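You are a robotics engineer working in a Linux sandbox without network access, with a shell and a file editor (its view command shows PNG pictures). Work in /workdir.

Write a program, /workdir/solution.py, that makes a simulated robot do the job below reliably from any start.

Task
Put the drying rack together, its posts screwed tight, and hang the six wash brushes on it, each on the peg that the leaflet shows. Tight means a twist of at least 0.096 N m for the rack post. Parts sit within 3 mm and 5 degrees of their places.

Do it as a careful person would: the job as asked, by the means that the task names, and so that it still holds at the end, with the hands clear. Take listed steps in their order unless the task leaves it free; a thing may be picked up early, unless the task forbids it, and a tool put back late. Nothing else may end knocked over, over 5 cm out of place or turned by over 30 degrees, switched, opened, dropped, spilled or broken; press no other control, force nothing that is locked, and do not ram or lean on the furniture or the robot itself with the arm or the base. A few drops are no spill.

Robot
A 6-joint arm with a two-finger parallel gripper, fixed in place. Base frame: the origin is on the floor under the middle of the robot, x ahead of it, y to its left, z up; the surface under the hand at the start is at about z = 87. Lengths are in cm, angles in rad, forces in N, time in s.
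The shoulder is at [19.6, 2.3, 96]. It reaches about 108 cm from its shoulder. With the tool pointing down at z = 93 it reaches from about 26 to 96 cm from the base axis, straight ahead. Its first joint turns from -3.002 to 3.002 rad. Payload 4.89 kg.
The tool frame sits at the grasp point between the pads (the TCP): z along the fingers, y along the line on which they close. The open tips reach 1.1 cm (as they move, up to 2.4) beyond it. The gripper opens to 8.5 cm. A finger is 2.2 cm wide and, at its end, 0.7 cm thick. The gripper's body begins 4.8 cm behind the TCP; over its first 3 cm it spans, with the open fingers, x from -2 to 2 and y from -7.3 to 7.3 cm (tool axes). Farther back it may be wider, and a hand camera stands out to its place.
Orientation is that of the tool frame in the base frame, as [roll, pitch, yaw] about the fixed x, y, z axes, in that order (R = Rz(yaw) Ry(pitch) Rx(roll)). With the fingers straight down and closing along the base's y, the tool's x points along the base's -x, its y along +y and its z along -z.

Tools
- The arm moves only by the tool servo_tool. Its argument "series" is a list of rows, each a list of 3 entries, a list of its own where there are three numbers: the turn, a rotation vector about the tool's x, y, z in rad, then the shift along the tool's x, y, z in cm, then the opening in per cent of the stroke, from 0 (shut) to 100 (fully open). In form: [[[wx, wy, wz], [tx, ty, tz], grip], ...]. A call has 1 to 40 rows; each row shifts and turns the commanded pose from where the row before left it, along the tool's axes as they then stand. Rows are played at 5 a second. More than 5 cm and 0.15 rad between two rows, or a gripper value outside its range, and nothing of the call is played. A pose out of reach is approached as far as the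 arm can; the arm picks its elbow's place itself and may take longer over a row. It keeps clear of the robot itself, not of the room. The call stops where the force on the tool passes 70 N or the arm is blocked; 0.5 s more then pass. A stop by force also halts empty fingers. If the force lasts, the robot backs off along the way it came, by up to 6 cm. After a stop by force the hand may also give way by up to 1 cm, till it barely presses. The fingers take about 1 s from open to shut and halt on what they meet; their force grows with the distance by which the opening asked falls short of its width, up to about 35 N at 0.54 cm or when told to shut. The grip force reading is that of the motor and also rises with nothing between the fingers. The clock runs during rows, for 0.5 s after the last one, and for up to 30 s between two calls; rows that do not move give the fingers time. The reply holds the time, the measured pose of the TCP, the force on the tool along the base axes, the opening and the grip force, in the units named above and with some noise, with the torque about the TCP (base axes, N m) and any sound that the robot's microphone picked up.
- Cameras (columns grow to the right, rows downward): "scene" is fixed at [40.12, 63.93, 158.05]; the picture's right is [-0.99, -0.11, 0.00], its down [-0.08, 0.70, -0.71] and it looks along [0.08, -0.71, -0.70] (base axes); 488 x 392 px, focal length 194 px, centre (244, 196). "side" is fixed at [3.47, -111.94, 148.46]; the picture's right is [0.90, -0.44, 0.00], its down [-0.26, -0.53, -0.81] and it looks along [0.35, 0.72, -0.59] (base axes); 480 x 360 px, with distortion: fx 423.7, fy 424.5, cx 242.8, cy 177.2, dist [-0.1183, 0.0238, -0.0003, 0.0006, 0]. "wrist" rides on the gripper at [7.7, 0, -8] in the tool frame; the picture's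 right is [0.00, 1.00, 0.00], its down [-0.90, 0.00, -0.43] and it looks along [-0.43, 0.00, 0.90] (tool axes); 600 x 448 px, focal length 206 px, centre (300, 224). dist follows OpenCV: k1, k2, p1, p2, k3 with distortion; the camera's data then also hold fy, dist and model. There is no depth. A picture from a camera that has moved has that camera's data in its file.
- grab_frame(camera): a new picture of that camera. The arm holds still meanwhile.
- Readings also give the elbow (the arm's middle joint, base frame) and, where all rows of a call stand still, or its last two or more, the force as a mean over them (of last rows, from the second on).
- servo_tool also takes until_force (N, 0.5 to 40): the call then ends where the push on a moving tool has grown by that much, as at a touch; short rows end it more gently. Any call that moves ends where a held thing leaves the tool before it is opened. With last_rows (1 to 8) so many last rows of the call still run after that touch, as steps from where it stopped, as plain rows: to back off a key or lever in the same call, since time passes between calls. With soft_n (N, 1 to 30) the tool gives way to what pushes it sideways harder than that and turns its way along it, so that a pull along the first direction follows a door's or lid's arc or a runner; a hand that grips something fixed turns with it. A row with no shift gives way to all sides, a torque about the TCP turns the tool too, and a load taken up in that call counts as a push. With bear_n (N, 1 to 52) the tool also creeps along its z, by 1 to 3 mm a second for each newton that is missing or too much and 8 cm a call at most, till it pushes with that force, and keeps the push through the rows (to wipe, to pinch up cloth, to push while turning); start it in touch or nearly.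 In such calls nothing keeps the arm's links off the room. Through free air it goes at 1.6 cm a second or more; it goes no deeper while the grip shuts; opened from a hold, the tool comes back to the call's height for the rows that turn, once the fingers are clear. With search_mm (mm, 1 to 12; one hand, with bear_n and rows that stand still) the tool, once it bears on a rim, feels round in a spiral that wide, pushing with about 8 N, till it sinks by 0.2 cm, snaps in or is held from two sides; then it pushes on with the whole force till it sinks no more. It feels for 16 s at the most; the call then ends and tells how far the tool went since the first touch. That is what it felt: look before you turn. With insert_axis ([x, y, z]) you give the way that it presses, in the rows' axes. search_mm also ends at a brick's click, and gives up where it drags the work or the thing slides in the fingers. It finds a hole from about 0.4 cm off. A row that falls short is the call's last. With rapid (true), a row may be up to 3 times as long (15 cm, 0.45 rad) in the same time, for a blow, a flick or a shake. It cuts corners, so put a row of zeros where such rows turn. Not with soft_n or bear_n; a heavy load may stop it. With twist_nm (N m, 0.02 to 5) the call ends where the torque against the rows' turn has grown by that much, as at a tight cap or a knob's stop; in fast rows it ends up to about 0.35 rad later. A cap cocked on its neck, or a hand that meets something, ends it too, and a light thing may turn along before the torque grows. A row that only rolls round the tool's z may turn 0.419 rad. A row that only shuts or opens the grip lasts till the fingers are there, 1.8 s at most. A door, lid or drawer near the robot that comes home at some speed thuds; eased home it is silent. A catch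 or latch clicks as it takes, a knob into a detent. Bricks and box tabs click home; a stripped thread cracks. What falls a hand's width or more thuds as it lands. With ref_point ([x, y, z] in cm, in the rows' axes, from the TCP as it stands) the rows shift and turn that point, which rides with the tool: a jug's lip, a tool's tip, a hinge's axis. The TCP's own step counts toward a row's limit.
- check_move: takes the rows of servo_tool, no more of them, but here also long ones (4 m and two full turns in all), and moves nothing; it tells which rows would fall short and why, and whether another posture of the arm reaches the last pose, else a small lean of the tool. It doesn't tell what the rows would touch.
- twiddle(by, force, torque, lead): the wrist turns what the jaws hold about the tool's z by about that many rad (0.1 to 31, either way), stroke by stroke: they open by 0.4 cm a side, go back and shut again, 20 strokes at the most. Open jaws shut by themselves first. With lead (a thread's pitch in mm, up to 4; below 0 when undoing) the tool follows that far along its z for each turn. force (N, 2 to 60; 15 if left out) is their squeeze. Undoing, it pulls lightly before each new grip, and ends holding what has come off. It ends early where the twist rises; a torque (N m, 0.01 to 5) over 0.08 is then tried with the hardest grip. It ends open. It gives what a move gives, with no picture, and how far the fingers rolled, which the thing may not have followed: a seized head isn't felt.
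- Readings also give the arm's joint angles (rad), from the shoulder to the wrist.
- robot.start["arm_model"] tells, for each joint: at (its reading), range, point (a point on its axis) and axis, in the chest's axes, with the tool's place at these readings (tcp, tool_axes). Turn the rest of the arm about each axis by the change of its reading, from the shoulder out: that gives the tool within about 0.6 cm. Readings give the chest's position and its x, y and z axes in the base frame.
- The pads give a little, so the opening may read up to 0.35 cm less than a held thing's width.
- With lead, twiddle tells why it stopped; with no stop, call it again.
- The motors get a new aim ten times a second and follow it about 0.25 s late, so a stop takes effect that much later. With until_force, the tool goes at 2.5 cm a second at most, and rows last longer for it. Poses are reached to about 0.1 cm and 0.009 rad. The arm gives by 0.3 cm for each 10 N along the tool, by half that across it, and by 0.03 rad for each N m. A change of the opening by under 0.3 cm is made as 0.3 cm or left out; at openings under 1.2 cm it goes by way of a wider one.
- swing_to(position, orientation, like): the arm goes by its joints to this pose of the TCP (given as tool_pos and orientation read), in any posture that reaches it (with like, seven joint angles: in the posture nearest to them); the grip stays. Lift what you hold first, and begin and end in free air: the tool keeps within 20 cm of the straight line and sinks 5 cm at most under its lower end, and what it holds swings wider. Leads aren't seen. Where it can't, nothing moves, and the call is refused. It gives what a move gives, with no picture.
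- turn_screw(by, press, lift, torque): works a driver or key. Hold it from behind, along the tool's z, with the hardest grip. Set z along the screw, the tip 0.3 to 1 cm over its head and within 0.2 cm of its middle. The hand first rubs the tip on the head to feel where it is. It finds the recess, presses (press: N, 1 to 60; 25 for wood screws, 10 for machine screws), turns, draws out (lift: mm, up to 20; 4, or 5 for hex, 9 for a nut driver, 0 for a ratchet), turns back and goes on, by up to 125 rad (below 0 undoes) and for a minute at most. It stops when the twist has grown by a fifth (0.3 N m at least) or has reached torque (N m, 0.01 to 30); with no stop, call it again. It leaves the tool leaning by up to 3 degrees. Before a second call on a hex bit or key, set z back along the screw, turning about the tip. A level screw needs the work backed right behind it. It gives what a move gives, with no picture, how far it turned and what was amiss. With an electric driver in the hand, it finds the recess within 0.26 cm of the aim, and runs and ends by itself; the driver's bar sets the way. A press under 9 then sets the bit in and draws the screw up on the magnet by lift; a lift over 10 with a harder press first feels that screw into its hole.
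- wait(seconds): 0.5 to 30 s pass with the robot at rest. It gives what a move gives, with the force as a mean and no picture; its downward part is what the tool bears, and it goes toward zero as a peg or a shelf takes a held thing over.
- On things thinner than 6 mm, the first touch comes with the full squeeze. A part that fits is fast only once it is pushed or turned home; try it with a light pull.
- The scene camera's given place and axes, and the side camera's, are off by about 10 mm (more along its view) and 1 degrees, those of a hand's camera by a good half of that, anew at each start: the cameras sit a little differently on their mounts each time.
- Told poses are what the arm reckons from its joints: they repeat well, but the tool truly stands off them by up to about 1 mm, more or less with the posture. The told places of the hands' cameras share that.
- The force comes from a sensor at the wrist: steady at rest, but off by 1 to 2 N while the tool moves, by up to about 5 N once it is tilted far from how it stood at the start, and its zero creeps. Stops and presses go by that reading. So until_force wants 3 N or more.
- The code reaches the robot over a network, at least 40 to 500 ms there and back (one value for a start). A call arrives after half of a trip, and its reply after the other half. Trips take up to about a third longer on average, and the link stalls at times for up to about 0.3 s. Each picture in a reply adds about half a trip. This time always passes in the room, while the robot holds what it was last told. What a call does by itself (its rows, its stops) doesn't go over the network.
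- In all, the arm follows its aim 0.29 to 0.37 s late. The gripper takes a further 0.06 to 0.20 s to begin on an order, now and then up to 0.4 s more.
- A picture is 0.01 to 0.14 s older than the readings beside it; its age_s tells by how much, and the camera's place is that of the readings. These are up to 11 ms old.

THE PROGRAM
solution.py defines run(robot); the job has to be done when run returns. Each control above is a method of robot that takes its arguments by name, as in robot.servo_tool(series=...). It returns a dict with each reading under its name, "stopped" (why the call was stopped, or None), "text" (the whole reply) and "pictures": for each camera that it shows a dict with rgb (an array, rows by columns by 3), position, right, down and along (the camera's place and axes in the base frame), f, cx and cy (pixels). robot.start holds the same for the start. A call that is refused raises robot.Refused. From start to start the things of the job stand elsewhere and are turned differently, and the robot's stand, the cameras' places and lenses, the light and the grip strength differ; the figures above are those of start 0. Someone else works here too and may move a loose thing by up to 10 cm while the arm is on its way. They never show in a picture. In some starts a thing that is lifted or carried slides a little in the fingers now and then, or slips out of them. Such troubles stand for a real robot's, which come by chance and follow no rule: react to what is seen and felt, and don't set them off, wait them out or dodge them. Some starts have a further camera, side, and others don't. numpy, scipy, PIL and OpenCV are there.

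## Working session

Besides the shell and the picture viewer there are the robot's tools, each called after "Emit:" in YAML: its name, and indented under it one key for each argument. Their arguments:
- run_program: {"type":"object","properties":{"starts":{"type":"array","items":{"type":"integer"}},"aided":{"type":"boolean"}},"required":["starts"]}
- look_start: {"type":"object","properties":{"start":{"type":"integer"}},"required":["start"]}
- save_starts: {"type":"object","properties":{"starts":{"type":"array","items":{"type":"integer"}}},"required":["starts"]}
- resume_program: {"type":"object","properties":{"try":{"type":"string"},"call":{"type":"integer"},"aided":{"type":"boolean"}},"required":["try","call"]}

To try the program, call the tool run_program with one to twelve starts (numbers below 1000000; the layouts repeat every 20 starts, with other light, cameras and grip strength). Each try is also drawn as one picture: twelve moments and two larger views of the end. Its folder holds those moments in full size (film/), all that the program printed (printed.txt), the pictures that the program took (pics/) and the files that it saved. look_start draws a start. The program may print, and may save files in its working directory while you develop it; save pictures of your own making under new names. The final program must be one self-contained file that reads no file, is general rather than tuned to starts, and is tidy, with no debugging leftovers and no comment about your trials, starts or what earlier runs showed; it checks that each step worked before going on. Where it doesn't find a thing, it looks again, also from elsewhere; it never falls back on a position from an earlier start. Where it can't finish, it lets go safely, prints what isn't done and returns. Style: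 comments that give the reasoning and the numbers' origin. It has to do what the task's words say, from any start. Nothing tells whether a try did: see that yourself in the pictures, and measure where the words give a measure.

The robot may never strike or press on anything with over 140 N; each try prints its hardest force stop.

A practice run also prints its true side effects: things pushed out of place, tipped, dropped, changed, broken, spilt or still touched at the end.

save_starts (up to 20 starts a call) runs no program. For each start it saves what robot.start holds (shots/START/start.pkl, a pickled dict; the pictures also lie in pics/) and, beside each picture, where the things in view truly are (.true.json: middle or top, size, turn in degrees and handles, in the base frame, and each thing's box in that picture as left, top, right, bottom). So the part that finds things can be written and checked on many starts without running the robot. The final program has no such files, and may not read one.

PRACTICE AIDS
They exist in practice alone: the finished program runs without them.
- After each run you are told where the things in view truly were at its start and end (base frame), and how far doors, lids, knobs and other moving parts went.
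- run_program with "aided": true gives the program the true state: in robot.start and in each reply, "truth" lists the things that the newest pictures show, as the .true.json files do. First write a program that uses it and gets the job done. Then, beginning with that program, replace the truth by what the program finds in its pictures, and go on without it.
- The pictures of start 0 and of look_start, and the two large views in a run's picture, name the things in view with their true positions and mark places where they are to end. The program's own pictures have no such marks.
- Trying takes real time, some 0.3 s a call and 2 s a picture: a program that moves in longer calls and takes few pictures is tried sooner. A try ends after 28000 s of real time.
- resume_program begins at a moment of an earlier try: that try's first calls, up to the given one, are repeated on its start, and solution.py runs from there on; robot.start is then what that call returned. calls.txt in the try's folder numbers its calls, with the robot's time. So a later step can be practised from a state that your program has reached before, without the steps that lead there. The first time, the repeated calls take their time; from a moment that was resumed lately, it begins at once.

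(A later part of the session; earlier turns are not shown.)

View /workdir/my/s359.png

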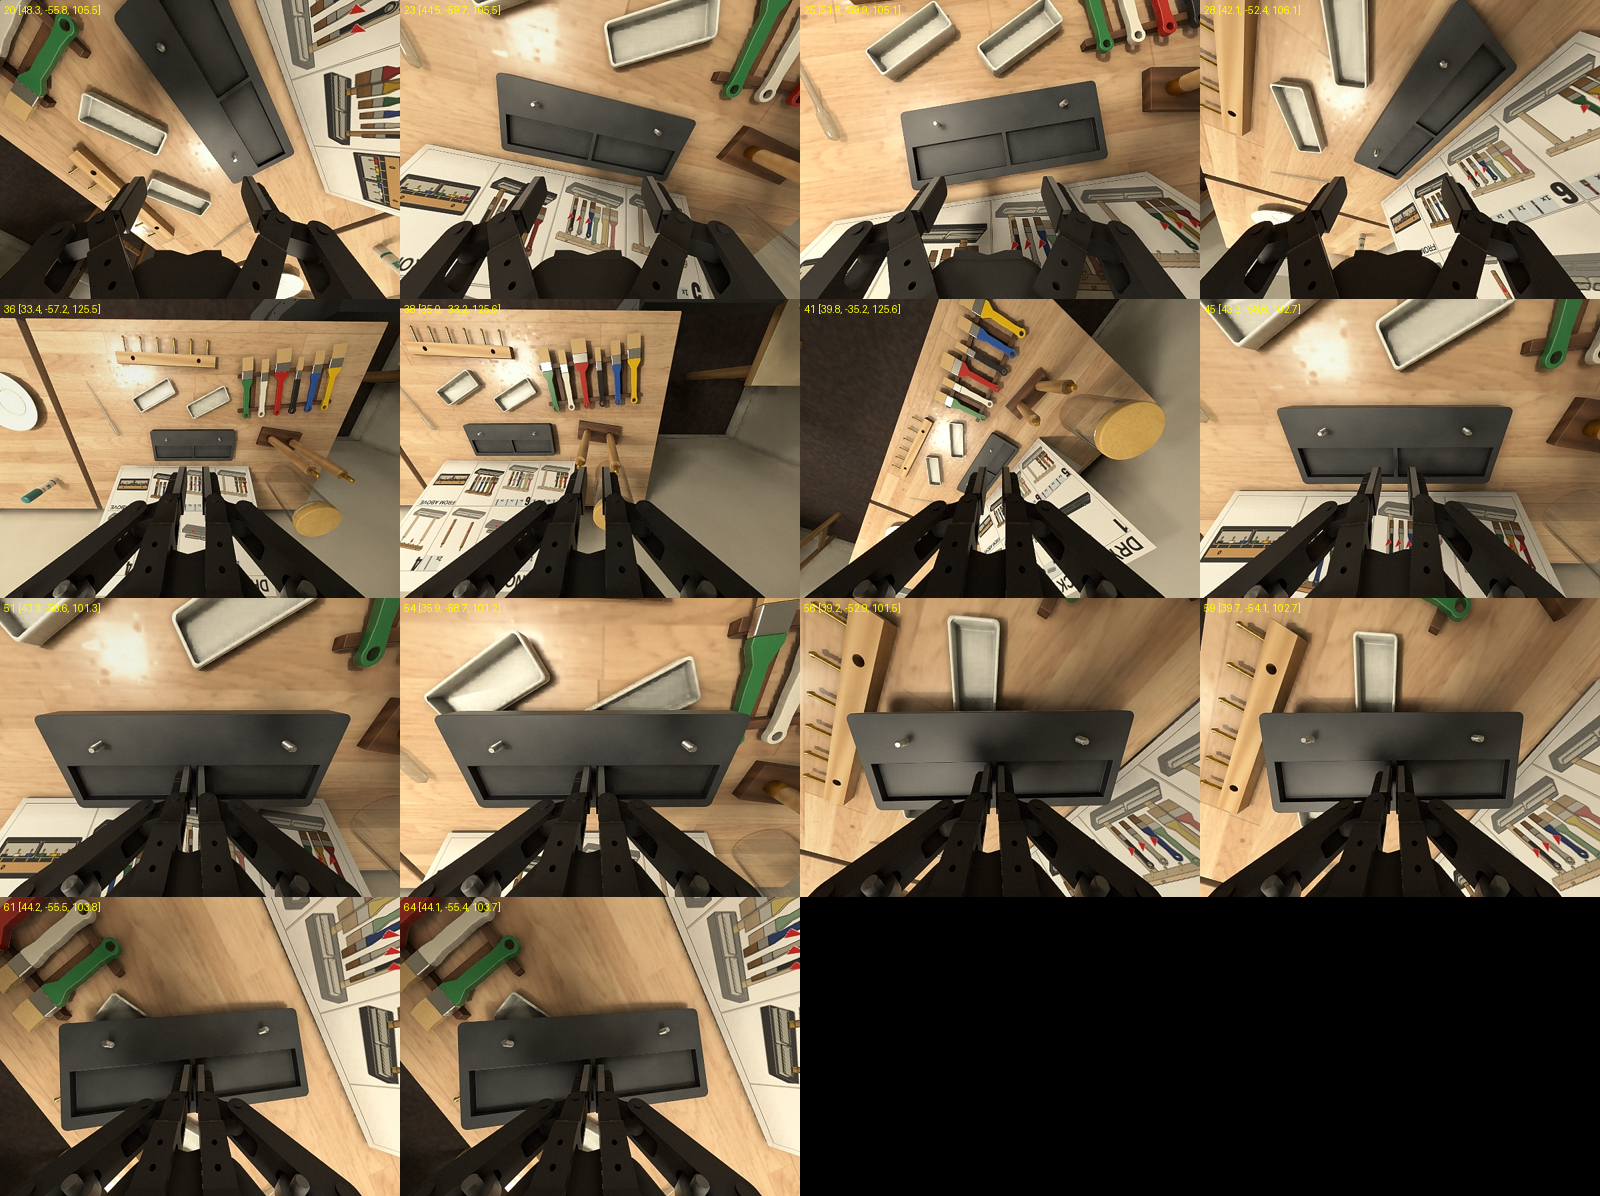

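View /workdir/my/s363.png

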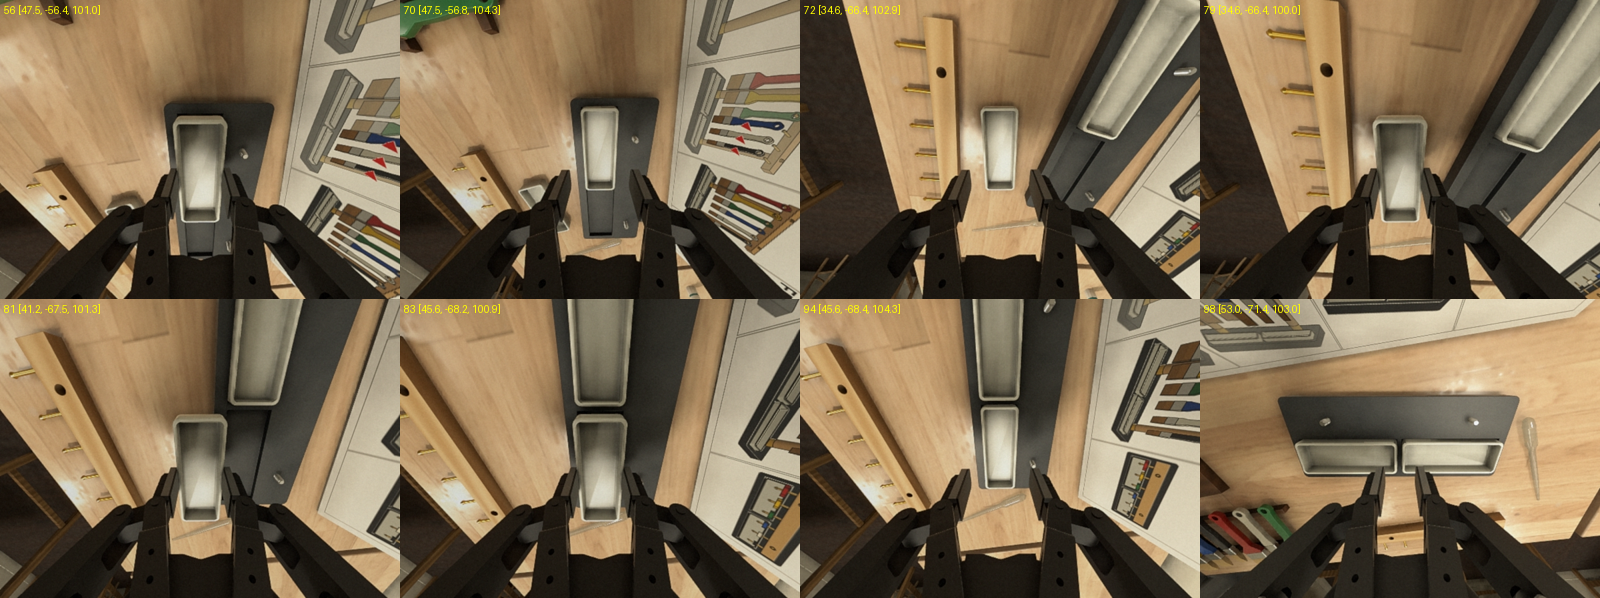

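```bash
cd /workdir && sed -n 1,112p src/d_parts.py && ./dev.sh
```

```text
# ---------------------------------------------------------------------------------------------
# The parts. Sizes were measured in close pictures of them, in cm.
# ---------------------------------------------------------------------------------------------
WHITE = np.array([0.3, -0.15, 0.16])  # its tone, less that of the table


class Part:
    """What a kind of thing looks like, the boxes that it fills, and how it may be held.

    `paint` are points on its plain faces and `tint` is their tone less the table's. `rests` are
    the ways in which it lies on the table, the best first. `even` says that half a turn about z
    leaves it the same. `grain` is the step, in cm, of a search for it.
    """

    def __init__(self, name, edges, boxes, paint, tint, grips=(), rests=(np.eye(4),), even=False, grain=0.25):
        self.name, self.edges, self.boxes = name, Edges(edges), boxes
        self.paint, self.tint = np.array(paint, float), np.array(tint)
        self.grips, self.rests, self.even, self.grain = grips, rests, even, grain
        self.middle = (np.min(boxes, axis=(0, 1)) + np.max(boxes, axis=(0, 1))) / 2
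        self.size = np.ptp(boxes, axis=(0, 1))

    def likeness(self, tones):
        """Shade changes brightness by a half, and glare takes a tone a good part of the way to white."""
        spread = np.r_[0.5, np.full(2, 0.07 + 0.25 * norm(self.tint[1:]))]
        tints = (self.tint, self.tint + 0.3 * (WHITE - self.tint))
        return np.exp(-0.5 * np.minimum(*((((tones - tint) / spread) ** 2).sum(-1) for tint in tints)))

    def astray(self, A, B):
        """How far the part at pose A is from filling its place at pose B."""
        return norm(apply(A, self.paint)[:, None] - apply(B, self.paint), axis=2).min(1).max()

    def blocks(self, T):
        return [block(low, high, T) for low, high in self.boxes]


class Grip:
    """The tool's pose T in a part's axes, with the widths that go with it.

    In `frame` the fingers close along y, lean about y and reach down to the point `low`. They
    come open by `opening` from `clear` cm away, and then are told the width `shut`. A `rough`
    grip may roll the part as it shuts, so it only serves to lay that part down properly.
    """

    def __init__(self, low, width, opening, lean=0.0, flip=0.0, shut=0.0, clear=5.0, frame=np.eye(4), rough=False):
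        tips = shift(*low) @ shift(z=1.1 * abs(np.sin(lean)))
        self.place = apply(frame, low)
        self.T = frame @ tips @ spin(Y, lean) @ spin(Z, flip) @ DOWN @ shift(z=-tip_reach(width))
        self.width, self.opening, self.shut, self.clear, self.rough = width, opening, shut, clear, rough


FLIPS = (0.0, np.pi)  # the camera to one side or the other
LEANS = (0.0, 0.35, -0.35)  # leaning gains 7 cm of reach
ROUND = np.radians([0, 30, -30, 60, -60, 90, -90, 120, -120, 150, -150, 180])

# Base: origin under its middle, x to the right as seen from the front, y toward the studs. It
# is wider than the gripper opens, so it is held by the wall between its recesses, as near to its
# middle as the fingers fit; once the dishes are in, their end walls are pinched with it.
BASE_TOP, STUD_TOP, RECESS_FLOOR = 2.0, 3.2, 1.3
STUDS = ((-7.6, 2.4), (7.6, 2.4))
RECESSES = ((-5.8, -1.7), (5.8, -1.7))
BASE = Part(
    "base",
    np.vstack([prism(oblong(24.4, 9.8, 0.62), 0.4, BASE_TOP, pitch=0.3)]  # it stands on feet
              + [outline(oblong(11.16, 4.14, 0, x, y)[::-1], BASE_TOP, side=0.8, pitch=0.3) for x, y in RECESSES]
              + [rod((x, y, BASE_TOP + 0.1), (x, y, STUD_TOP - 0.2), 0.22, pitch=0.1) for x, y in STUDS]),
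    [((-12.2, -4.9, 0), (12.2, 4.9, BASE_TOP))]
    + [((x - 0.25, y - 0.25, BASE_TOP), (x + 0.25, y + 0.25, STUD_TOP)) for x, y in STUDS],
    box(np.linspace(-11, 11, 23), (1.0, 1.6, 3.2, 4.2, -4.3), (BASE_TOP,)), (-0.6, -0.17, 0.21),
    [Grip((-0.97, 0, RECESS_FLOOR + 0.12), 0.44, 2.5, flip=flip, clear=4.0, frame=spin(Z, np.pi / 2))
     for flip in FLIPS],
    grain=0.4)
FILLED_BASE_GRIPS = [Grip((-1.7, 0, RECESS_FLOOR + 0.5), 0.9, 2.8, lean, flip, clear=4.0, frame=spin(Z, np.pi / 2))
                     for lean in (0, 0.2, -0.2) for flip in FLIPS]

# Dish: origin under its middle, x along it. It is held across its width, or, where the fingers
# don't fit round it, by one of its walls. The tips stay above the recess, which is 0.7 cm deep.
DISH_TOP = 1.7
DISH = Part(
    "dish",
    np.vstack([outline(oblong(11.0, 4.0, 0.5), DISH_TOP, side=1.4), outline(oblong(10.9, 3.9, 0.5), 0.05, -1, side=1.4),
               outline(oblong(10.5, 3.5, 0.28)[::-1], DISH_TOP, side=1.4)]),
    [((-5.5, -2, 0), (5.5, 2, DISH_TOP))],
    box(np.linspace(-4.5, 4.5, 13), (-1, 0, 1), (1.0,)), (0.3, -0.16, 0.18),
    [Grip((x, 0, 0.9), 4.0, 5.4, lean, flip, shut=3.6) for x in (0, 2.5, -2.5) for lean in LEANS for flip in FLIPS]
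    + [Grip((0, y, 0.9), 0.25, 1.6, lean, flip, frame=spin(Z, k * np.pi / 2))
       for k, y in ((0, 1.87), (2, 1.87), (1, 5.37), (3, 5.37)) for lean in (0, 0.2, -0.2) for flip in FLIPS],
    [np.eye(4), shift(z=2.0) @ spin(X, np.pi / 2)], even=True, grain=0.2)

# Post: origin in the middle of its foot, z up to the brass pin. Standing, it is taken from above,
# as deep as its pin allows; lying, it is taken from the side, with the camera toward its foot.
POST_SHOULDER, POST_TOP = 16.8, 18.8
POST = Part(
    "post",
    np.vstack([rod((0, 0, 1.5), (0, 0, POST_SHOULDER - 0.2), 0.99),
               outline(circle(0, 0, 0.895), POST_SHOULDER, side=3, pitch=0.1),
               # The brass foot mirrors what is near, so either of its ends may be the clearer edge.
               outline(circle(0, 0, 1.0), 1.45, 0, side=3, pitch=0.1),
               outline(circle(0, 0, 0.98), 0, -1, side=3, pitch=0.1),
               rod((0, 0, POST_SHOULDER + 0.2), (0, 0, POST_TOP - 0.4), 0.38, pitch=0.1),
               outline(circle(0, 0, 0.26), POST_TOP, side=1, pitch=0.1)]),
    [((-0.95, -0.95, 0), (0.95, 0.95, POST_SHOULDER)), ((-0.38, -0.38, POST_SHOULDER), (0.38, 0.38, POST_TOP))],
    box((0,), (0,), np.linspace(1, 16, 31)), (-0.2, 0.07, -0.15),
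    [Grip((0, 0, POST_SHOULDER - 4.2), 2.0, 3.6, flip=flip, clear=7.2) for flip in ROUND]
    + [Grip((x, 0, -0.8), 2.0, 3.0, lean, flip, frame=spin(Y, -np.pi / 2))
       for flip in FLIPS[::-1] for x in (12, 9, 15, 6, 3) for lean in (0.35, 0.6, 0.1, -0.5)],
    [shift(z=1.0) @ spin(Y, np.pi / 2)])

# Holder: a slab with two pins, on which the posts stand at first.
HOLDER_TOP = 1.2
HOLDER = Part(
```

Emit:
run_program:
  starts: [359,363]

```text
start 359: the program ran to its end; ended at 786 s after 293 calls; force stops 0; side effects: none; picture: runs/058_start359/film.png
truly, at the start (base frame, cm): drying rack base middle [50.1, -58.6, 88.6], turned 91.0 degrees; drip dish middle [37.7, -54.5, 87.8], turned -62.0 degrees; drip dish middle [36.0, -68.5, 87.8], turned -63.0 degrees; peg rail middle [26.5, -64.5, 87.8], turned -92.0 degrees; red wash brush middle [33.2, -36.7, 88.5], turned -84.0 degrees; yellow wash brush middle [32.1, -24.5, 88.5], turned -84.0 degrees; green wash brush middle [34.6, -44.8, 88.5], turned -84.0 degrees; blue wash brush middle [32.9, -28.5, 88.5], turned -84.0 degrees; white wash brush middle [34.5, -40.7, 88.5], turned -84.0 degrees; black wash brush middle [33.8, -32.6, 88.5], turned -84.0 degrees; rack post middle [48.3, -29.7, 97.6], turned -99.0 degrees; rack post middle [47.4, -36.1, 97.6], turned -99.0 degrees
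truly, at the end (base frame, cm): drying rack base middle [49.5, -58.5, 88.6], turned -90.0 degrees; drip dish middle [47.8, -52.8, 89.1], turned -90.0 degrees; drip dish middle [47.9, -64.3, 89.1], turned -90.0 degrees; peg rail middle [50.4, -58.5, 106.6], turned -90.0 degrees; red wash brush middle [49.1, -49.0, 99.6], turned -89.0 degrees; yellow wash brush middle [49.1, -52.8, 99.8], turned -89.0 degrees; green wash brush middle [49.2, -56.6, 100.0], turned -90.0 degrees; blue wash brush middle [49.2, -60.4, 100.2], turned -90.0 degrees; white wash brush middle [49.4, -64.3, 100.4], turned -90.0 degrees; black wash brush middle [49.2, -67.9, 100.6], turned -90.0 degrees; rack post middle [52.0, -50.9, 98.4], turned 90.0 degrees; rack post middle [52.1, -66.1, 98.4], turned 94.0 degrees; drying rack leaflet middle [67.3, -61.5, 100.3], turned -90.0 degrees; lid middle [62.0, -29.0, 103.7], turned -180.0 degrees; brush rest middle [34.2, -34.6, 87.6], turned -84.0 degrees; post holder middle [47.8, -32.9, 88.1], turned -99.0 degrees
truly, parts that move: art cupboard drawer slides from 0 (shut) to 445 (open) mm: 0 at the start, 0 to 0 on the way, 0 at the end
35 -0.011 -0.01 ] mid [ 49.485 -60.629 100.028]
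      fit white brush v[85] s0.74 l0.93 n184 step [ 0.072 -0.053  0.045  0.002 -0.038  0.02 ] mid [ 49.255 -64.41  100.557]
      fit white brush v[86] s0.72 l0.75 n266 step [-0.019  0.074 -0.094  0.032 -0.033  0.026] mid [ 49.363 -64.31  100.466]
      fit black brush v[85] s0.77 l0.63 n177 step [-0.132 -0.11  -0.073 -0.007 -0.029 -0.031] mid [ 49.336 -67.973 100.553]
      fit black brush v[86] s0.76 l0.22 n235 step [-0.095 -0.404 -0.269  0.022 -0.015 -0.033] mid [ 49.453 -68.252 100.589]
The rack is built, and the brushes hang on it.
                                                                                                                                                                                                                                                                                                                                                                                                                                                                                                                                                                                                                                                                                                                                                                                                                                                                                                                                                                                                                                                                                                                                                                                                                                                                                                                                                                                                                                                                                                                                                                                                                                                                                                                                                                                                                                                                                                                                 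                                           

cpu 99

start 363: the program ran to its end; ended at 855 s after 285 calls; force stops 0; side effects: none; picture: runs/058_start363/film.png
truly, at the start (base frame, cm): drying rack base middle [47.2, -70.2, 88.6], turned -99.0 degrees; drip dish middle [35.9, -57.8, 87.8], turned -96.0 degrees; drip dish middle [35.7, -74.0, 87.8], turned -83.0 degrees; peg rail middle [27.8, -73.6, 87.8], turned -89.0 degrees; red wash brush middle [32.6, -40.4, 88.5], turned -89.0 degrees; yellow wash brush middle [32.7, -28.1, 88.5], turned -89.0 degrees; green wash brush middle [33.1, -48.6, 88.5], turned -89.0 degrees; blue wash brush middle [33.1, -32.2, 88.5], turned -89.0 degrees; white wash brush middle [33.5, -44.5, 88.5], turned -89.0 degrees; black wash brush middle [33.6, -36.3, 88.5], turned -89.0 degrees; rack post middle [45.3, -34.3, 97.6], turned -86.0 degrees; rack post middle [45.7, -40.7, 97.6], turned -86.0 degrees; brush rest middle [33.8, -38.3, 87.6], turned -89.0 degrees; post holder middle [45.5, -37.5, 88.1], turned -86.0 degrees
truly, at the end (base frame, cm): drying rack base middle [43.7, -65.6, 88.6], turned -100.0 degrees; drip dish middle [43.0, -59.6, 89.1], turned -100.0 degrees; drip dish middle [41.0, -70.9, 89.1], turned -100.0 degrees; peg rail middle [44.6, -65.7, 106.6], turned -100.0 degrees; red wash brush middle [44.8, -56.1, 99.6], turned -97.0 degrees; yellow wash brush middle [44.3, -59.9, 99.8], turned -98.0 degrees; green wash brush middle [43.7, -63.7, 100.0], turned -102.0 degrees; blue wash brush middle [43.0, -67.3, 100.2], turned -100.0 degrees; white wash brush middle [42.2, -71.1, 100.4], turned -98.0 degrees; black wash brush middle [41.5, -74.8, 100.6], turned -100.0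 degrees; rack post middle [47.5, -58.5, 98.4], turned 85.0 degrees; rack post middle [44.9, -73.5, 98.4], turned 91.0 degrees; drying rack leaflet middle [66.0, -66.9, 100.3], turned -91.0 degrees; brush rest middle [33.8, -38.3, 87.6], turned -89.0 degrees; post holder middle [45.5, -37.5, 88.1], turned -86.0 degrees; dropper middle [40.0, -88.0, 87.7], turned -160.0 degrees
truly, parts that move: art cupboard drawer slides from 0 (shut) to 445 (open) mm: 0 at the start, 0 to 0 on the way, 0 at the end
03  0.003 -0.009] mid [ 43.181 -67.471  99.947]
      fit white brush v[79] s0.68 l0.86 n188 step [ 0.139 -0.128  0.271  0.009 -0.013 -0.014] mid [ 42.023 -70.985 100.511]
      fit white brush v[80] s0.73 l0.74 n256 step [-0.07  -0.161 -0.054  0.055  0.009 -0.025] mid [ 42.219 -70.994 100.302]
      fit black brush v[79] s0.73 l0.29 n194 step [-0.204 -0.065 -0.036  0.009 -0.01  -0.004] mid [ 41.655 -74.776 100.366]
      fit black brush v[80] s0.63 l0.29 n238 step [ 0.038 -0.376 -0.11   0.022  0.012 -0.021] mid [ 41.568 -74.979 100.61 ]
The rack is built, and the brushes hang on it.
                                                                                                                                                                                                                                                                                                                                                                                                                                                                                                                                                                                                                                                                                                                                                                                                                                                                                                                                                                                                                                                                                                                                                                                                                                                                                                                                                  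                                                                                                                                                                                                                                                                                                                                                                                                                                                                                                                                                                                                                          

cpu 92
```

```bash
cd /workdir && cat > solution.py <<'EOF'
def run(robot):
    print(robot.start["text"])
    print(robot.wait(seconds=1)["text"])
    robot.grab_frame(camera="scene")
    robot.grab_frame(camera="wrist")
EOF
sed -n '/== turn the base/,/== left dish/p' runs/058_start359/printed.txt | cut -c1-190; sed -n '/== draw the base/,/== right post/p' runs/058_start363/printed.txt | cut -c1-190
```

```text
== turn the base #31 cpu 37
    #32 servo t102 2  [43.99, -41.6, 117.58] F [-0.2, 0.7, 0.3] w 2.54  
    #33 servo t105 11  [51.1, -58.48, 94.81] F [-0.3, 0.4, 0.2] w 2.54  
    #34 view 13
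      fit base v[13] s0.84 l0.92 n459 step [-0.003  0.005  0.    -0.     0.    -0.   ] mid [ 50.059 -58.557  88.61 ]
    #35 servo t107 3  [51.11, -58.48, 93.82] F [0.0, 0.2, 0.4] w 2.54  
    #36 servo t110 8 {'until_force': 6.0} [51.12, -58.47, 90.78] F [-0.6, -0.3, 0.0] w 2.54  
    #37 servo t111 2  [51.12, -58.51, 90.79] F [-0.1, -2.0, 0.5] w 0.47  
    #38 servo t113 4  [51.15, -58.43, 93.34] F [-0.9, 0.6, -10.4] w 0.47  
    #39 view 14
      fit base v[14] s0.89 l0.90 n409 step [ 0.002  0.001  0.025 -0.002  0.    -0.001] mid [ 50.093 -58.469  91.181]
      fit base v[14] s0.89 l0.90 n409 step [-0.     0.     0.226 -0.002  0.    -0.001] mid [ 50.092 -58.471  91.181]
      fit base v[14] s0.48 l0.84 n415 step [-0.001 -0.108 -0.005  0.009  0.003 -0.002] mid [ 50.22  -58.466  90.451]
      fit base v[14] s0.33 l0.84 n426 step [-0.016 -0.189 -0.016  0.015 -0.001 -0.001] mid [ 50.311 -58.488  89.94 ]
      fit base v[14] s0.38 l0.87 n428 step [ 0.002 -0.222  0.277  0.018  0.001 -0.001] mid [ 50.346 -58.467  89.733]
      fit base v[14] s0.26 l0.86 n434 step [-0.023 -0.016  0.424  0.007  0.002 -0.001] mid [ 50.123 -58.492  89.38 ]
      fit base v[14] s0.18 l0.87 n450 step [-0.037 -0.113  0.168  0.018  0.002 -0.001] mid [ 50.238 -58.505  88.624]
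      fit base v[14] s0.89 l0.90 n409 step [-0.001  0.001  0.026 -0.002  0.    -0.001] mid [ 50.092 -58.473  91.181]
      fit base v[14] s0.89 l0.90 n409 step [ 0.001  0.001  0.026 -0.002  0.    -0.001] mid [ 50.092 -58.47   91.181]
      fit base v[14] s0.89 l0.90 n409 step [ 0.001  0.001  0.026 -0.002  0.    -0.001] mid [ 50.092 -58.47   91.181]
    #40 servo t117 9  [43.69, -58.5, 93.31] F [0.0, 0.6, -9.6] w 0.47  
    #41 view 15
      fit base v[15] s0.88 l0.85 n409 step [-0.001  0.    -0.     0.    -0.     0.   ] mid [ 42.621 -58.537  91.157]
      fit base v[15] s0.88 l0.85 n409 step [-0.001  0.     0.2    0.    -0.     0.   ] mid [ 42.621 -58.538  91.157]
      fit base v[15] s0.48 l0.79 n414 step [-0.019 -0.109 -0.038  0.009  0.002 -0.   ] mid [ 42.745 -58.551  90.419]
      fit base v[15] s0.33 l0.79 n388 step [-0.042 -0.19  -0.04   0.016 -0.    -0.   ] mid [ 42.837 -58.576  89.917]
      fit base v[15] s0.38 l0.83 n389 step [-0.007 -0.23   0.244  0.016 -0.     0.   ] mid [ 42.877 -58.542  89.701]
      fit base v[15] s0.29 l0.81 n392 step [-0.06  -0.036  0.348  0.     0.001  0.   ] mid [ 42.657 -58.595  89.305]
      fit base v[15] s0.20 l0.82 n408 step [-0.013 -0.146  0.066  0.007 -0.002  0.001] mid [ 42.778 -58.551  88.523]
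      fit base v[15] s0.88 l0.85 n409 step [-0.005  0.002 -0.     0.    -0.001  0.   ] mid [ 42.62  -58.541  91.157]
      fit base v[15] s0.88 l0.85 n409 step [-0.002  0.001 -0.     0.    -0.     0.   ] mid [ 42.621 -58.539  91.157]
      fit base v[15] s0.88 l0.85 n409 step [-0.002  0.001 -0.     0.    -0.     0.   ] mid [ 42.621 -58.539  91.157]
    #42 servo t122 15  [43.13, -59.54, 93.28] F [-0.3, 0.2, -10.3] w 0.47  
    #43 view 16
      fit base v[16] s0.77 l0.78 n409 step [ 0.009 -0.006 -0.009 -0.005 -0.    -0.   ] mid [ 42.558 -58.634  91.118]
      fit base v[16] s0.77 l0.78 n409 step [ 0.009 -0.006  0.191 -0.005 -0.    -0.   ] mid [ 42.559 -58.633  91.118]
      fit base v[16] s0.47 l0.69 n415 step [-0.018 -0.11  -0.062  0.007  0.002 -0.001] mid [ 42.601 -58.749  90.366]
      fit base v[16] s0.36 l0.69 n424 step [ 0.028 -0.144  0.259  0.007 -0.014  0.002] mid [ 42.636 -58.769  90.187]
      fit base v[16] s0.33 l0.71 n411 step [-0.028 -0.226  0.24   0.01  -0.004 -0.   ] mid [ 42.647 -58.865  89.668]
      fit base v[16] s0.21 l0.77 n416 step [ 0.017 -0.086  0.222 -0.011  0.001 -0.   ] mid [ 42.604 -58.689  89.15 ]
      fit base v[16] s0.16 l0.78 n423 step [ 0.005 -0.148  0.302 -0.008  0.012 -0.001] mid [ 42.642 -58.742  88.729]
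      fit base v[16] s0.77 l0.78 n409 step [ 0.008 -0.006 -0.009 -0.005 -0.    -0.   ] mid [ 42.558 -58.634  91.118]
      fit base v[16] s0.77 l0.78 n409 step [ 0.008 -0.006 -0.009 -0.005 -0.    -0.   ] mid [ 42.558 -58.634  91.118]
      fit base v[16] s0.77 l0.78 n409 step [ 0.008 -0.006 -0.009 -0.005 -0.    -0.   ] mid [ 42.557 -58.634  91.118]
    #44 servo t127 15  [42.14, -59.58, 93.24] F [-1.0, 0.7, -9.6] w 0.47  
    #45 view 17
      fit base v[17] s0.81 l0.79 n412 step [ 0.027 -0.008 -0.01  -0.004  0.001  0.   ] mid [ 42.672 -58.631  91.078]
      fit base v[17] s0.81 l0.79 n412 step [ 0.027 -0.007  0.19  -0.004  0.001  0.   ] mid [ 42.672 -58.631  91.078]
      fit base v[17] s0.47 l0.69 n415 step [ 0.    -0.099 -0.074  0.011  0.001  0.   ] mid [ 42.592 -58.717  90.313]
      fit base v[17] s0.34 l0.70 n426 step [-0.002 -0.143  0.054  0.02  -0.     0.001] mid [ 42.56  -58.766  89.941]
      fit base v[17] s0.33 l0.74 n417 step [ 0.021 -0.212  0.191  0.017 -0.001  0.001] mid [ 42.548 -58.833  89.578]
      fit base v[17] s0.19 l0.76 n427 step [-0.018  0.025  0.072  0.032 -0.001  0.001] mid [ 42.618 -58.628  88.96 ]
      fit base v[17] s0.17 l0.76 n424 step [ 0.035 -0.14   0.269 -0.011 -0.001  0.001] mid [ 42.616 -58.739  88.656]
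      fit base v[17] s0.81 l0.79 n412 step [ 0.028 -0.009 -0.01  -0.004  0.001  0.   ] mid [ 42.672 -58.632  91.078]
      fit base v[17] s0.81 l0.79 n412 step [ 0.028 -0.008 -0.01  -0.004  0.001  0.   ] mid [ 42.672 -58.631  91.078]
      fit base v[17] s0.81 l0.79 n412 step [ 0.028 -0.008 -0.01  -0.004  0.001  0.   ] mid [ 42.672 -58.631  91.078]
    #46 servo t132 15  [41.41, -58.63, 93.35] F [-0.1, 0.2, -10.5] w 0.47  
    #47 view 18
      fit base v[18] s0.83 l0.72 n412 step [-0.001 -0.009 -0.003 -0.005 -0.001  0.001] mid [ 42.501 -58.614  91.187]
      fit base v[18] s0.83 l0.72 n412 step [-0.002 -0.009  0.197 -0.005 -0.001  0.001] mid [ 42.501 -58.613  91.187]
      fit base v[18] s0.49 l0.66 n413 step [-0.001 -0.11  -0.047  0.006  0.001  0.001] mid [ 42.384 -58.618  90.443]
      fit base v[18] s0.35 l0.67 n427 step [ 0.096 -0.178 -0.041  0.012 -0.001  0.001] mid [ 42.306 -58.712  89.948]
      fit base v[18] s0.36 l0.73 n428 step [-0.006 -0.216  0.236  0.012  0.008 -0.   ] mid [ 42.267 -58.626  89.725]
      fit base v[18] s0.26 l0.76 n434 step [ 0.02   0.003  0.353  0.011 -0.003  0.   ] mid [ 42.488 -58.632  89.343]
      fit base v[18] s0.16 l0.77 n447 step [ 0.006 -0.112  0.215  0.006 -0.007  0.001] mid [ 42.381 -58.614  88.705]
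      fit base v[18] s0.83 l0.72 n412 step [-0.001 -0.009 -0.003 -0.005 -0.001  0.001] mid [ 42.501 -58.614  91.187]
      fit base v[18] s0.83 l0.72 n412 step [-0.002 -0.009 -0.003 -0.005 -0.001  0.001] mid [ 42.501 -58.613  91.187]
      fit base v[18] s0.83 l0.72 n412 step [-0.001 -0.009 -0.003 -0.005 -0.001  0.001] mid [ 42.501 -58.614  91.187]
    #48 servo t136 9  [48.49, -58.59, 93.38] F [-1.3, 0.4, -10.6] w 0.47  
    #49 view 19
      fit base v[19] s0.82 l0.74 n412 step [ 0.001 -0.001 -0.    -0.001  0.    -0.   ] mid [ 49.589 -58.578  91.221]
      fit base v[19] s0.82 l0.74 n412 step [ 0.001 -0.001  0.2   -0.001  0.    -0.   ] mid [ 49.589 -58.578  91.221]
      fit base v[19] s0.48 l0.67 n414 step [-0.018 -0.094 -0.05   0.011  0.    -0.001] mid [ 49.477 -58.56   90.47 ]
      fit base v[19] s0.34 l0.69 n428 step [ 0.042 -0.184 -0.1    0.012 -0.004  0.   ] mid [ 49.386 -58.616  89.921]
      fit base v[19] s0.33 l0.69 n427 step [ 0.082 -0.181  0.42   0.012 -0.002  0.   ] mid [ 49.389 -58.659  89.94 ]
      fit base v[19] s0.23 l0.77 n434 step [ 0.028  0.027  0.372  0.019 -0.002 -0.001] mid [ 49.586 -58.603  89.392]
      fit base v[19] s0.15 l0.78 n451 step [ 0.015 -0.049  0.042  0.036 -0.006 -0.   ] mid [ 49.482 -58.584  88.562]
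      fit base v[19] s0.82 l0.74 n412 step [ 0.001 -0.001 -0.    -0.001  0.    -0.   ] mid [ 49.589 -58.578  91.221]
      fit base v[19] s0.82 l0.74 n412 step [ 0.001 -0.001 -0.    -0.001  0.    -0.   ] mid [ 49.589 -58.578  91.221]
      fit base v[19] s0.82 l0.74 n412 step [ 0.001 -0.001 -0.    -0.001  0.    -0.   ] mid [ 49.589 -58.578  91.221]
    #50 servo t138 2  [48.48, -58.6, 93.38] F [-1.5, 0.6, -10.4] w 0.47  
    #51 servo t141 12 {'until_force': 12.0} [48.43, -58.54, 90.82] F [0.1, 0.4, -6.7] w 0.47 stopped in row 12: the force on the tool changed by as much as was ask 
    #52 servo t143 2  [48.43, -58.54, 90.82] F [-0.1, 0.9, -0.1] w 2.5  
    #53 servo t145 6  [48.3, -58.52, 94.83] F [-1.1, 1.0, -0.6] w 2.5  
    #54 servo t149 20  [51.72, -62.44, 99.54] F [0.0, 0.4, -0.7] w 2.5  
    #55 view 20
      fit base v[20] s0.87 l0.89 n266 step [ 0.035 -0.025 -0.    -0.    -0.    -0.001] mid [ 49.507 -58.563  88.61 ]
      fit base v[20] s0.87 l0.89 n266 step [ 0.036 -0.025 -0.    -0.    -0.    -0.001] mid [ 49.507 -58.564  88.61 ]
      fit base v[20] s0.87 l0.89 n266 step [ 0.036 -0.025 -0.    -0.    -0.    -0.001] mid [ 49.507 -58.564  88.61 ]
== left dish #55 cpu 52
== draw the base near #64 cpu 44
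    #65 servo t167 2  [44.54, -75.55, 96.33] F [0.4, 0.6, -0.5] w 2.81  
    #66 servo t171 15  [45.6, -69.82, 95.05] F [0.4, 0.4, 0.1] w 2.81  
    #67 view 23
      fit base v[23] s0.60 l0.77 n174 step [-0.047 -0.028  0.     0.     0.     0.001] mid [ 47.173 -70.043  88.5  ]
    #68 servo t173 3  [45.54, -69.77, 94.07] F [0.1, 0.4, 0.2] w 2.81  
    #69 servo t176 8 {'until_force': 6.0} [45.52, -69.78, 91.06] F [0.3, 0.7, 0.0] w 2.81  
    #70 servo t182 2  [45.52, -69.81, 91.09] F [-0.2, -0.8, 0.4] w 1.06  
    #71 servo t185 13 {'until_force': 30.0} [41.9, -65.23, 91.11] F [3.3, -3.6, -1.2] w 1.06  
    #72 servo t188 2  [41.9, -65.23, 91.12] F [0.1, 0.7, 0.2] w 2.81  
    #73 servo t190 6  [41.76, -65.1, 95.0] F [0.1, 0.4, -0.4] w 2.81  
    #74 servo t195 20  [45.6, -69.05, 99.78] F [0.4, 0.8, -0.2] w 2.81  
    #75 view 24
      fit base v[24] s0.89 l0.80 n206 step [-0.006  0.004  0.     0.     0.    -0.003] mid [ 43.568 -65.476  88.5  ]
      fit base v[24] s0.89 l0.80 n206 step [-0.006  0.004  0.     0.     0.    -0.004] mid [ 43.568 -65.476  88.5  ]
      fit base v[24] s0.89 l0.80 n206 step [-0.006  0.004  0.     0.     0.    -0.004] mid [ 43.568 -65.476  88.5  ]
== right post #75 cpu 51
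```

Emit:
resume_program:
  try: "057_start359"
  call: 46

```text
start 359: the program ran to its end; ended at 132 s after 3 calls; force stops 0; side effects: br base is still touched; picture: runs/059_start359/film.png
truly, at the start (base frame, cm): drying rack base middle [50.1, -58.6, 88.6], turned 91.0 degrees; drip dish middle [37.7, -54.5, 87.8], turned -62.0 degrees; drip dish middle [36.0, -68.5, 87.8], turned -63.0 degrees; peg rail middle [26.5, -64.5, 87.8], turned -92.0 degrees; red wash brush middle [33.2, -36.7, 88.5], turned -84.0 degrees; yellow wash brush middle [32.1, -24.5, 88.5], turned -84.0 degrees; green wash brush middle [34.6, -44.8, 88.5], turned -84.0 degrees; blue wash brush middle [32.9, -28.5, 88.5], turned -84.0 degrees; white wash brush middle [34.5, -40.7, 88.5], turned -84.0 degrees; black wash brush middle [33.8, -32.6, 88.5], turned -84.0 degrees; rack post middle [48.3, -29.7, 97.6], turned -99.0 degrees; rack post middle [47.4, -36.1, 97.6], turned -99.0 degrees
truly, at the end (base frame, cm): drying rack base middle [42.4, -58.6, 90.7], turned -25.0 degrees; drip dish middle [38.8, -53.7, 88.1], turned -65.0 degrees; drip dish middle [36.0, -68.4, 87.8], turned -63.0 degrees; peg rail middle [26.5, -64.5, 87.8], turned -92.0 degrees; red wash brush middle [33.2, -36.7, 88.5], turned -84.0 degrees; yellow wash brush middle [32.1, -24.5, 88.5], turned -84.0 degrees; green wash brush middle [34.6, -44.8, 88.5], turned -84.0 degrees; blue wash brush middle [32.9, -28.5, 88.5], turned -84.0 degrees; white wash brush middle [34.5, -40.7, 88.5], turned -84.0 degrees; black wash brush middle [33.8, -32.6, 88.5], turned -84.0 degrees; rack post middle [48.3, -29.7, 97.6], turned -99.0 degrees; rack post middle [47.4, -36.1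, 97.6], turned -99.0 degrees; art cupboard drawer middle [42.7, -55.0, 73.9], slid to 0.0 (shut 0.0, open 44.5); dropper middle [40.0, -83.0, 87.7], turned -160.0 degrees; drying rack leaflet middle [67.3, -61.5, 100.3], turned -90.0 degrees; brush rest middle [34.2, -34.6, 87.6], turned -84.0 degrees
truly, parts that move: art cupboard drawer slides from 0 (shut) to 445 (open) mm: 0 at the start, 0 to 0 on the way, 0 at the end
time: 130.5
tool_pos: [41.77, -60.03, 93.93]
orientation: [3.122, -0.295, 1.067]
contact_force: [-1.2, 1.9, -5.7]
ft_torque: [-0.25, -0.04, -0.05]
grip_width: 0.47
finger_force: 32.2
joint angles: [-1.304, 0.621, 0.0, 1.244, 1.667, 1.353, 0.752]
elbow: [13.21, -23.7, 130.51]
joints allow a turn about the tool's z of: [2.269, -3.665]
chest position: [0.01, -0.0, 95.99]
chest axes: [[1.0, 0.0, -0.0001], [0.0, 1.0, 0.0001], [0.0001, -0.0001, 1.0]]
time: 132.1
tool_pos: [41.78, -60.04, 93.93]
orientation: [3.122, -0.296, 1.068]
contact_force: [-1.0, 2.0, -5.7]
mean force: [-1.1, 1.97, -5.78]
ft_torque: [-0.29, -0.05, -0.05]
grip_width: 0.47
finger_force: 32.6
joint angles: [-1.304, 0.621, 0.0, 1.244, 1.667, 1.353, 0.752]
elbow: [13.21, -23.7, 130.51]
chest position: [0.01, -0.0, 95.99]
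chest axes: [[1.0, 0.0, -0.0001], [0.0, 1.0, 0.0001], [0.0001, -0.0001, 1.0]]
```

Emit:
resume_program:
  try: "057_start359"
  call: 44

```text
start 359: the program ran to its end; ended at 128 s after 3 calls; force stops 0; side effects: br base is still touched; picture: runs/060_start359/film.png
truly, at the start (base frame, cm): drying rack base middle [50.1, -58.6, 88.6], turned 91.0 degrees; drip dish middle [37.7, -54.5, 87.8], turned -62.0 degrees; drip dish middle [36.0, -68.5, 87.8], turned -63.0 degrees; peg rail middle [26.5, -64.5, 87.8], turned -92.0 degrees; red wash brush middle [33.2, -36.7, 88.5], turned -84.0 degrees; yellow wash brush middle [32.1, -24.5, 88.5], turned -84.0 degrees; green wash brush middle [34.6, -44.8, 88.5], turned -84.0 degrees; blue wash brush middle [32.9, -28.5, 88.5], turned -84.0 degrees; white wash brush middle [34.5, -40.7, 88.5], turned -84.0 degrees; black wash brush middle [33.8, -32.6, 88.5], turned -84.0 degrees; rack post middle [48.3, -29.7, 97.6], turned -99.0 degrees; rack post middle [47.4, -36.1, 97.6], turned -99.0 degrees
truly, at the end (base frame, cm): drying rack base middle [42.7, -58.7, 90.9], turned 30.0 degrees; drip dish middle [37.9, -54.3, 87.8], turned -63.0 degrees; drip dish middle [36.0, -68.4, 87.8], turned -63.0 degrees; peg rail middle [26.5, -64.5, 87.8], turned -92.0 degrees; red wash brush middle [33.2, -36.7, 88.5], turned -84.0 degrees; yellow wash brush middle [32.1, -24.5, 88.5], turned -84.0 degrees; green wash brush middle [34.6, -44.8, 88.5], turned -84.0 degrees; blue wash brush middle [32.9, -28.5, 88.5], turned -84.0 degrees; white wash brush middle [34.5, -40.7, 88.5], turned -84.0 degrees; black wash brush middle [33.8, -32.6, 88.5], turned -84.0 degrees; rack post middle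 [48.3, -29.7, 97.6], turned -99.0 degrees; rack post middle [47.4, -36.1, 97.6], turned -99.0 degrees; art cupboard drawer middle [42.7, -55.0, 73.9], slid to 0.0 (shut 0.0, open 44.5); dropper middle [40.0, -83.0, 87.7], turned -160.0 degrees; drying rack leaflet middle [67.3, -61.5, 100.3], turned -90.0 degrees; brush rest middle [34.2, -34.6, 87.6], turned -84.0 degrees
truly, parts that move: art cupboard drawer slides from 0 (shut) to 445 (open) mm: 0 at the start, 0 to 0 on the way, 0 at the end
time: 125.6
tool_pos: [43.18, -59.77, 93.77]
orientation: [3.117, -0.131, 2.105]
contact_force: [-0.4, 1.0, -7.5]
ft_torque: [-0.21, -0.06, 0.0]
grip_width: 0.47
finger_force: 32.4
joint angles: [-1.206, 0.625, 0.0, 1.239, 1.731, 1.569, -0.168]
elbow: [15.51, -23.0, 130.51]
joints allow a turn about the tool's z of: [3.142, -2.793]
chest position: [0.01, -0.0, 95.99]
chest axes: [[1.0, 0.0, -0.0001], [0.0, 1.0, 0.0001], [0.0001, -0.0001, 1.0]]
time: 127.2
tool_pos: [43.19, -59.76, 93.78]
orientation: [3.117, -0.132, 2.103]
contact_force: [-0.6, 1.2, -7.6]
mean force: [-0.69, 1.23, -7.53]
ft_torque: [-0.2, -0.07, 0.0]
grip_width: 0.47
finger_force: 32.8
joint angles: [-1.206, 0.625, 0.0, 1.239, 1.731, 1.569, -0.168]
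elbow: [15.51, -23.0, 130.51]
chest position: [0.01, -0.0, 95.99]
chest axes: [[1.0, 0.0, -0.0001], [0.0, 1.0, 0.0001], [0.0001, -0.0001, 1.0]]
```

```bash
cd /workdir && cp my/final_056.py solution.py; cat src/c_vision.py | sed -n '/^class Fit/,$p' | head -150; for r in runs/03[2-9]* runs/04* runs/05*; do sed -n '/== draw the base/,/== right post/p' $r/printed.txt | grep -m1 "fit base" | sed "s|^ *|$r |" | cut -c1-70; done
```

```text
class Fit:
    """A part's pose, the share of its edges that is found there, and how many points were in view and found."""

    def __init__(self, T, support=0.0, count=0, hits=0.0):
        self.T, self.support, self.count, self.hits = T, support, count, hits
        self.sureness = np.zeros((6, 6))  # the inverse covariance of a step from T
        self.likeness = 1.0  # how well the colour agrees

    @property
    def score(self):
        return self.support * min(self.count / 60, 1)

    @property
    def good(self):
        """A thing is still there if its edges are: they score 0.5 to 0.9, and grain, shadows or
        other things under 0.45."""
        return self.score > 0.47

    @property
    def merit(self):
        """In a search the colour counts as well."""
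        return self.score * min(self.likeness / 0.55, 1)


def fit(pairs, T, doubt):
    """Fit a part to pairs of edges and a view. `doubt` is how far off T may be, in each of its six freedoms."""
    doubt = np.asarray(doubt, float)
    start, random = T, np.random.default_rng(0)
    # A random search, narrowing round its best tries, gets past the neighbouring edges that
    # would trap a descent.
    for scale in (1.0, 0.3):
        probe = traces(pairs, T, 1.0)
        if not probe:
            return Fit(start)
        swing = np.percentile(np.concatenate([norm(t.by_part * doubt, axis=1) for t in probe]), 80) * scale
        if swing < 0.5:
            break
        found, steps = traces(pairs, T, min(2 * swing + 2, 60)), np.zeros((1, 6))
        for width in (1.0, 0.4, 0.2, 0.1):
            tries = np.repeat(steps, 1200 // len(steps), axis=0)
            steps = np.vstack([steps, tries + random.uniform(-1, 1, tries.shape) * doubt * scale * width])
            steps = np.clip(steps, -1.2 * doubt * scale, 1.2 * doubt * scale)
            merit = sum(t.merit(steps, 0.25 * swing * width) for t in found)
            steps = steps[np.argsort(1.5 * ((steps / np.maximum(doubt, 1e-6)) ** 2).sum(1) - merit)[:40]]
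        T = T @ nudge(steps[0])
    for spread in (1.5, 1.0, 1.0, 0.7, 0.7):
        stiff = np.diag(1 / np.maximum(doubt, 1e-5) ** 2)
        normal, right = stiff.copy(), -stiff @ step_between(start, T)
        for trace in traces(pairs, T, 3.0):
            offset, strength = trace.nearest(spread)
            w = weights(offset, strength, spread) / 0.5 ** 2
            normal += trace.by_part.T @ (trace.by_part * w[:, None])
            right += trace.by_part.T @ (w * offset)
        T = T @ nudge(np.linalg.solve(normal, right))
    found = rate(pairs, T)
    found.sureness = normal - stiff
    return found


def rate(pairs, T):
    """A long part that has moved along itself still matches its long edges. So the share of all
    edges that are found is averaged with that of the edges across the worst direction."""
    found = traces(pairs, T, 3.0)
    if not found:
        return Fit(T)
    offset, strength = (np.concatenate(column) for column in zip(*(trace.nearest(0.7) for trace in found)))
    hit = strength * np.exp(-0.5 * (offset / 0.6) ** 2)
    across, few = unit(np.vstack([trace.by_part[:, :3] for trace in found])), 4 * np.eye(3)
    worst = eigh(across.T * hit @ across + few * hit.mean(), across.T @ across + few)[0][0]
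    return Fit(T, (hit.mean() + worst) / 2, len(hit), hit.sum())


def calibrate(lens, T, sightings, height_doubt=10.0):
    """Find the camera's true place on the hand from sightings, pairs of a view and a fit, of a
    thing that lies level near T. With the right mount they all tell of the same pose.

    Returns that pose and the number of sightings that agree with it.
    """
    # The arm's own errors, 0.04 cm and 0.002 rad, bound what one view can tell.
    floor = np.diag(np.repeat([0.04, 0.002], 3) ** 2)
    roots = [np.linalg.cholesky(inv(inv(found.sureness + 1e-3 * np.eye(6)) + floor)).T for _, found in sightings]
    seen = [(view.hand, inv(view.camera) @ found.T, root) for (view, found), root in zip(sightings, roots)]

    def placed(p):
        return shift(*p[6:9]) @ T @ spin(Z, p[9])

    def misfit(p):
        mount = lens.mount @ nudge(p[:6])
        # The told place is good to about 0.8 cm and 0.012 rad.
        told = np.r_[step_between(lens.told, mount) / np.repeat([0.8, 0.012], 3), p[8] / height_doubt]
        return np.concatenate([told] + [root @ step_between(sighted, inv(hand @ mount) @ placed(p))
                                        for hand, sighted, root in seen])

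    p = least_squares(misfit, np.zeros(10), x_scale="jac").x
    p = least_squares(misfit, p, x_scale="jac", loss="cauchy", f_scale=2.0).x
    agreeing = int((norm(misfit(p)[7:].reshape(-1, 6), axis=1) < 6).sum())
    lens.mount = lens.mount @ nudge(p[:6])
    return placed(p), agreeing
runs/040_start314 fit base v[26] s0.82 l0.77 n123 step [-0.008 -0.017 
runs/040_start316 fit base v[30] s0.74 l0.79 n159 step [-0.009 -0.032 
runs/051_start334 fit base v[28] s0.77 l0.69 n223 step [ 0.038 -0.012 
runs/058_start363 fit base v[23] s0.60 l0.77 n174 step [-0.047 -0.028 
```

```bash
cd /workdir && cat tools/dev.py tools/log.py | head -70; grep -h "turn the base:" runs/*/printed.txt | grep -v "^#" | sort | uniq -c; grep -l "turn the base:" runs/*/printed.txt
```

```text
import pickle,cv2,numpy as np,sys,glob
np.set_printoptions(precision=3,suppress=True,linewidth=200)
def load(*names):
    g={}
    exec(compile(''.join(open(f'/workdir/src/{n}.py').read() for n in names),'lib','exec'),g)
    return g
def old_views(L,run,mode='mix'):
    S=[s for s in pickle.load(open(run+'/shots.pkl','rb'))]
    W=[s for s in S if s['pic']['rgb'].shape[1]==600]
    M=[np.linalg.inv(L['pose'](s['p'],s['R']))@L['told_camera'](s['pic']) for s in W]
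    st=np.array([L['step_between'](M[0],m) for m in M])
    lens=L['Lens'](M[0]@L['nudge'](np.median(st,0))); lens.mount[:3,3]=[7.7,0,-8]
    V=[]
    for s in S:
        H=L['pose'](s['p'],s['R']); C=L['told_camera'](s['pic'])@np.linalg.inv(lens.mount)
        if mode=='mix': H[:3,:3]=C[:3,:3]
        if mode=='cam': H=C; H[:3,3]-=[-0.012,0.081,-0.01]
        v=L['View'](s['pic'],H,8.5 if s['gw'] is None else s['gw'],lens) if s['pic']['rgb'].shape[1]==600 else None
        if v: v.tag=s['tag']
        V.append(v)
    return V,lens,st
def draw(L,view,items,k=3,crop=True,pad=15,mask=False,label=None,gamma=1):
    im=cv2.resize(np.clip(255*(view.rgb[:,:,::-1]/255)**gamma,0,255).astype(np.uint8),None,fx=k,fy=k,interpolation=cv2.INTER_CUBIC)
    allp=[]
    for e,T in items:
        t=L['Trace'](e,T,view,3)
        if not t.count: continue
        o,s=t.nearest(0.7); allp.append(t.uv)
        for p,oo,ss in zip(t.uv,o,s):
            good=abs(oo)<0.6 and ss>0.3
            cv2.circle(im,tuple(np.rint(((p+0.5)*k-0.5)*8).astype(int)),6,(0,255,0) if good else (255,0,255),-1,cv2.LINE_AA,3)
    if mask:
        m=cv2.resize(view.free(),None,fx=k,fy=k,interpolation=cv2.INTER_NEAREST)
        im[cv2.morphologyEx(m,cv2.MORPH_GRADIENT,np.ones((2,2),np.uint8))>0]=(255,255,0)
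    if crop and allp:
        p=np.vstack(allp); a=np.maximum(p.min(0)-pad,0).astype(int)*k; b=(p.max(0)+pad).astype(int)*k
        im=im[a[1]:b[1],a[0]:b[0]].copy()
    if label: cv2.putText(im,label,(5,18),0,.55,(0,255,255),2)
    return im
def tile(ims,out,W=1800):
    rows=[[]];w=0
    for i in ims:
        if w+i.shape[1]>W and rows[-1]: rows.append([]);w=0
        rows[-1].append(i[:,:W]);w+=i.shape[1]
    R=[]
    for r in rows:
        H=max(i.shape[0] for i in r); r=np.hstack([cv2.copyMakeBorder(i,0,H-i.shape[0],0,0,0) for i in r]); R.append(r)
    W=max(r.shape[1] for r in R)
    cv2.imwrite(out,np.vstack([cv2.copyMakeBorder(r,0,2,0,W-r.shape[1],0) for r in R]))
from dev import *
L=load('a_geom','b_arm','c_vision','c_search','d_parts','e_room','f_bench','g_job'); globals().update(L)
class Fake:
    def __init__(s,start): s.start=start
def open_log(run,start=None):
    import re
    run=glob.glob('/workdir/runs/%s*'%run)[0]
    G=pickle.load(open(run+'/log.pkl','rb'))
    n=int(re.search(r'start(\d+)',run).group(1))%20
    job=Job(Fake(pickle.load(open('/workdir/shots/%d/start.pkl'%n,'rb'))))
    job.lens=Lens(G[0]['told']); job.G=G
    if int(run.split('/')[-1][:3])<=18:
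        D=shift(z=-.05)
        for g in G:
            g['desk']=D@g['desk']; st=[]
            for k,(T,lost,seat) in enumerate(g['state']):
                if T is not None and seat is None and k!=g['held']: T=D@T
                if seat is not None: seat=shift(z=-.05 if k>=6 else .05)@seat
                st.append((T,lost,seat))
            g['state']=st
    return job
      4 turn the base: it slipped out of the fingers
      1 turn the base: the arm did not get through: it fell 1.7 cm short
      1 turn the base: the arm did not get through: it fell 1.9 cm short
      1 turn the base: the base is not where it was put
      1 turn the base: the base is nowhere to be seen
     10 turn the base: there is no room to lay the base down
runs/019_start5/printed.txt
runs/024_start305/printed.txt
runs/041_start325/printed.txt
runs/057_start359/printed.txt
```

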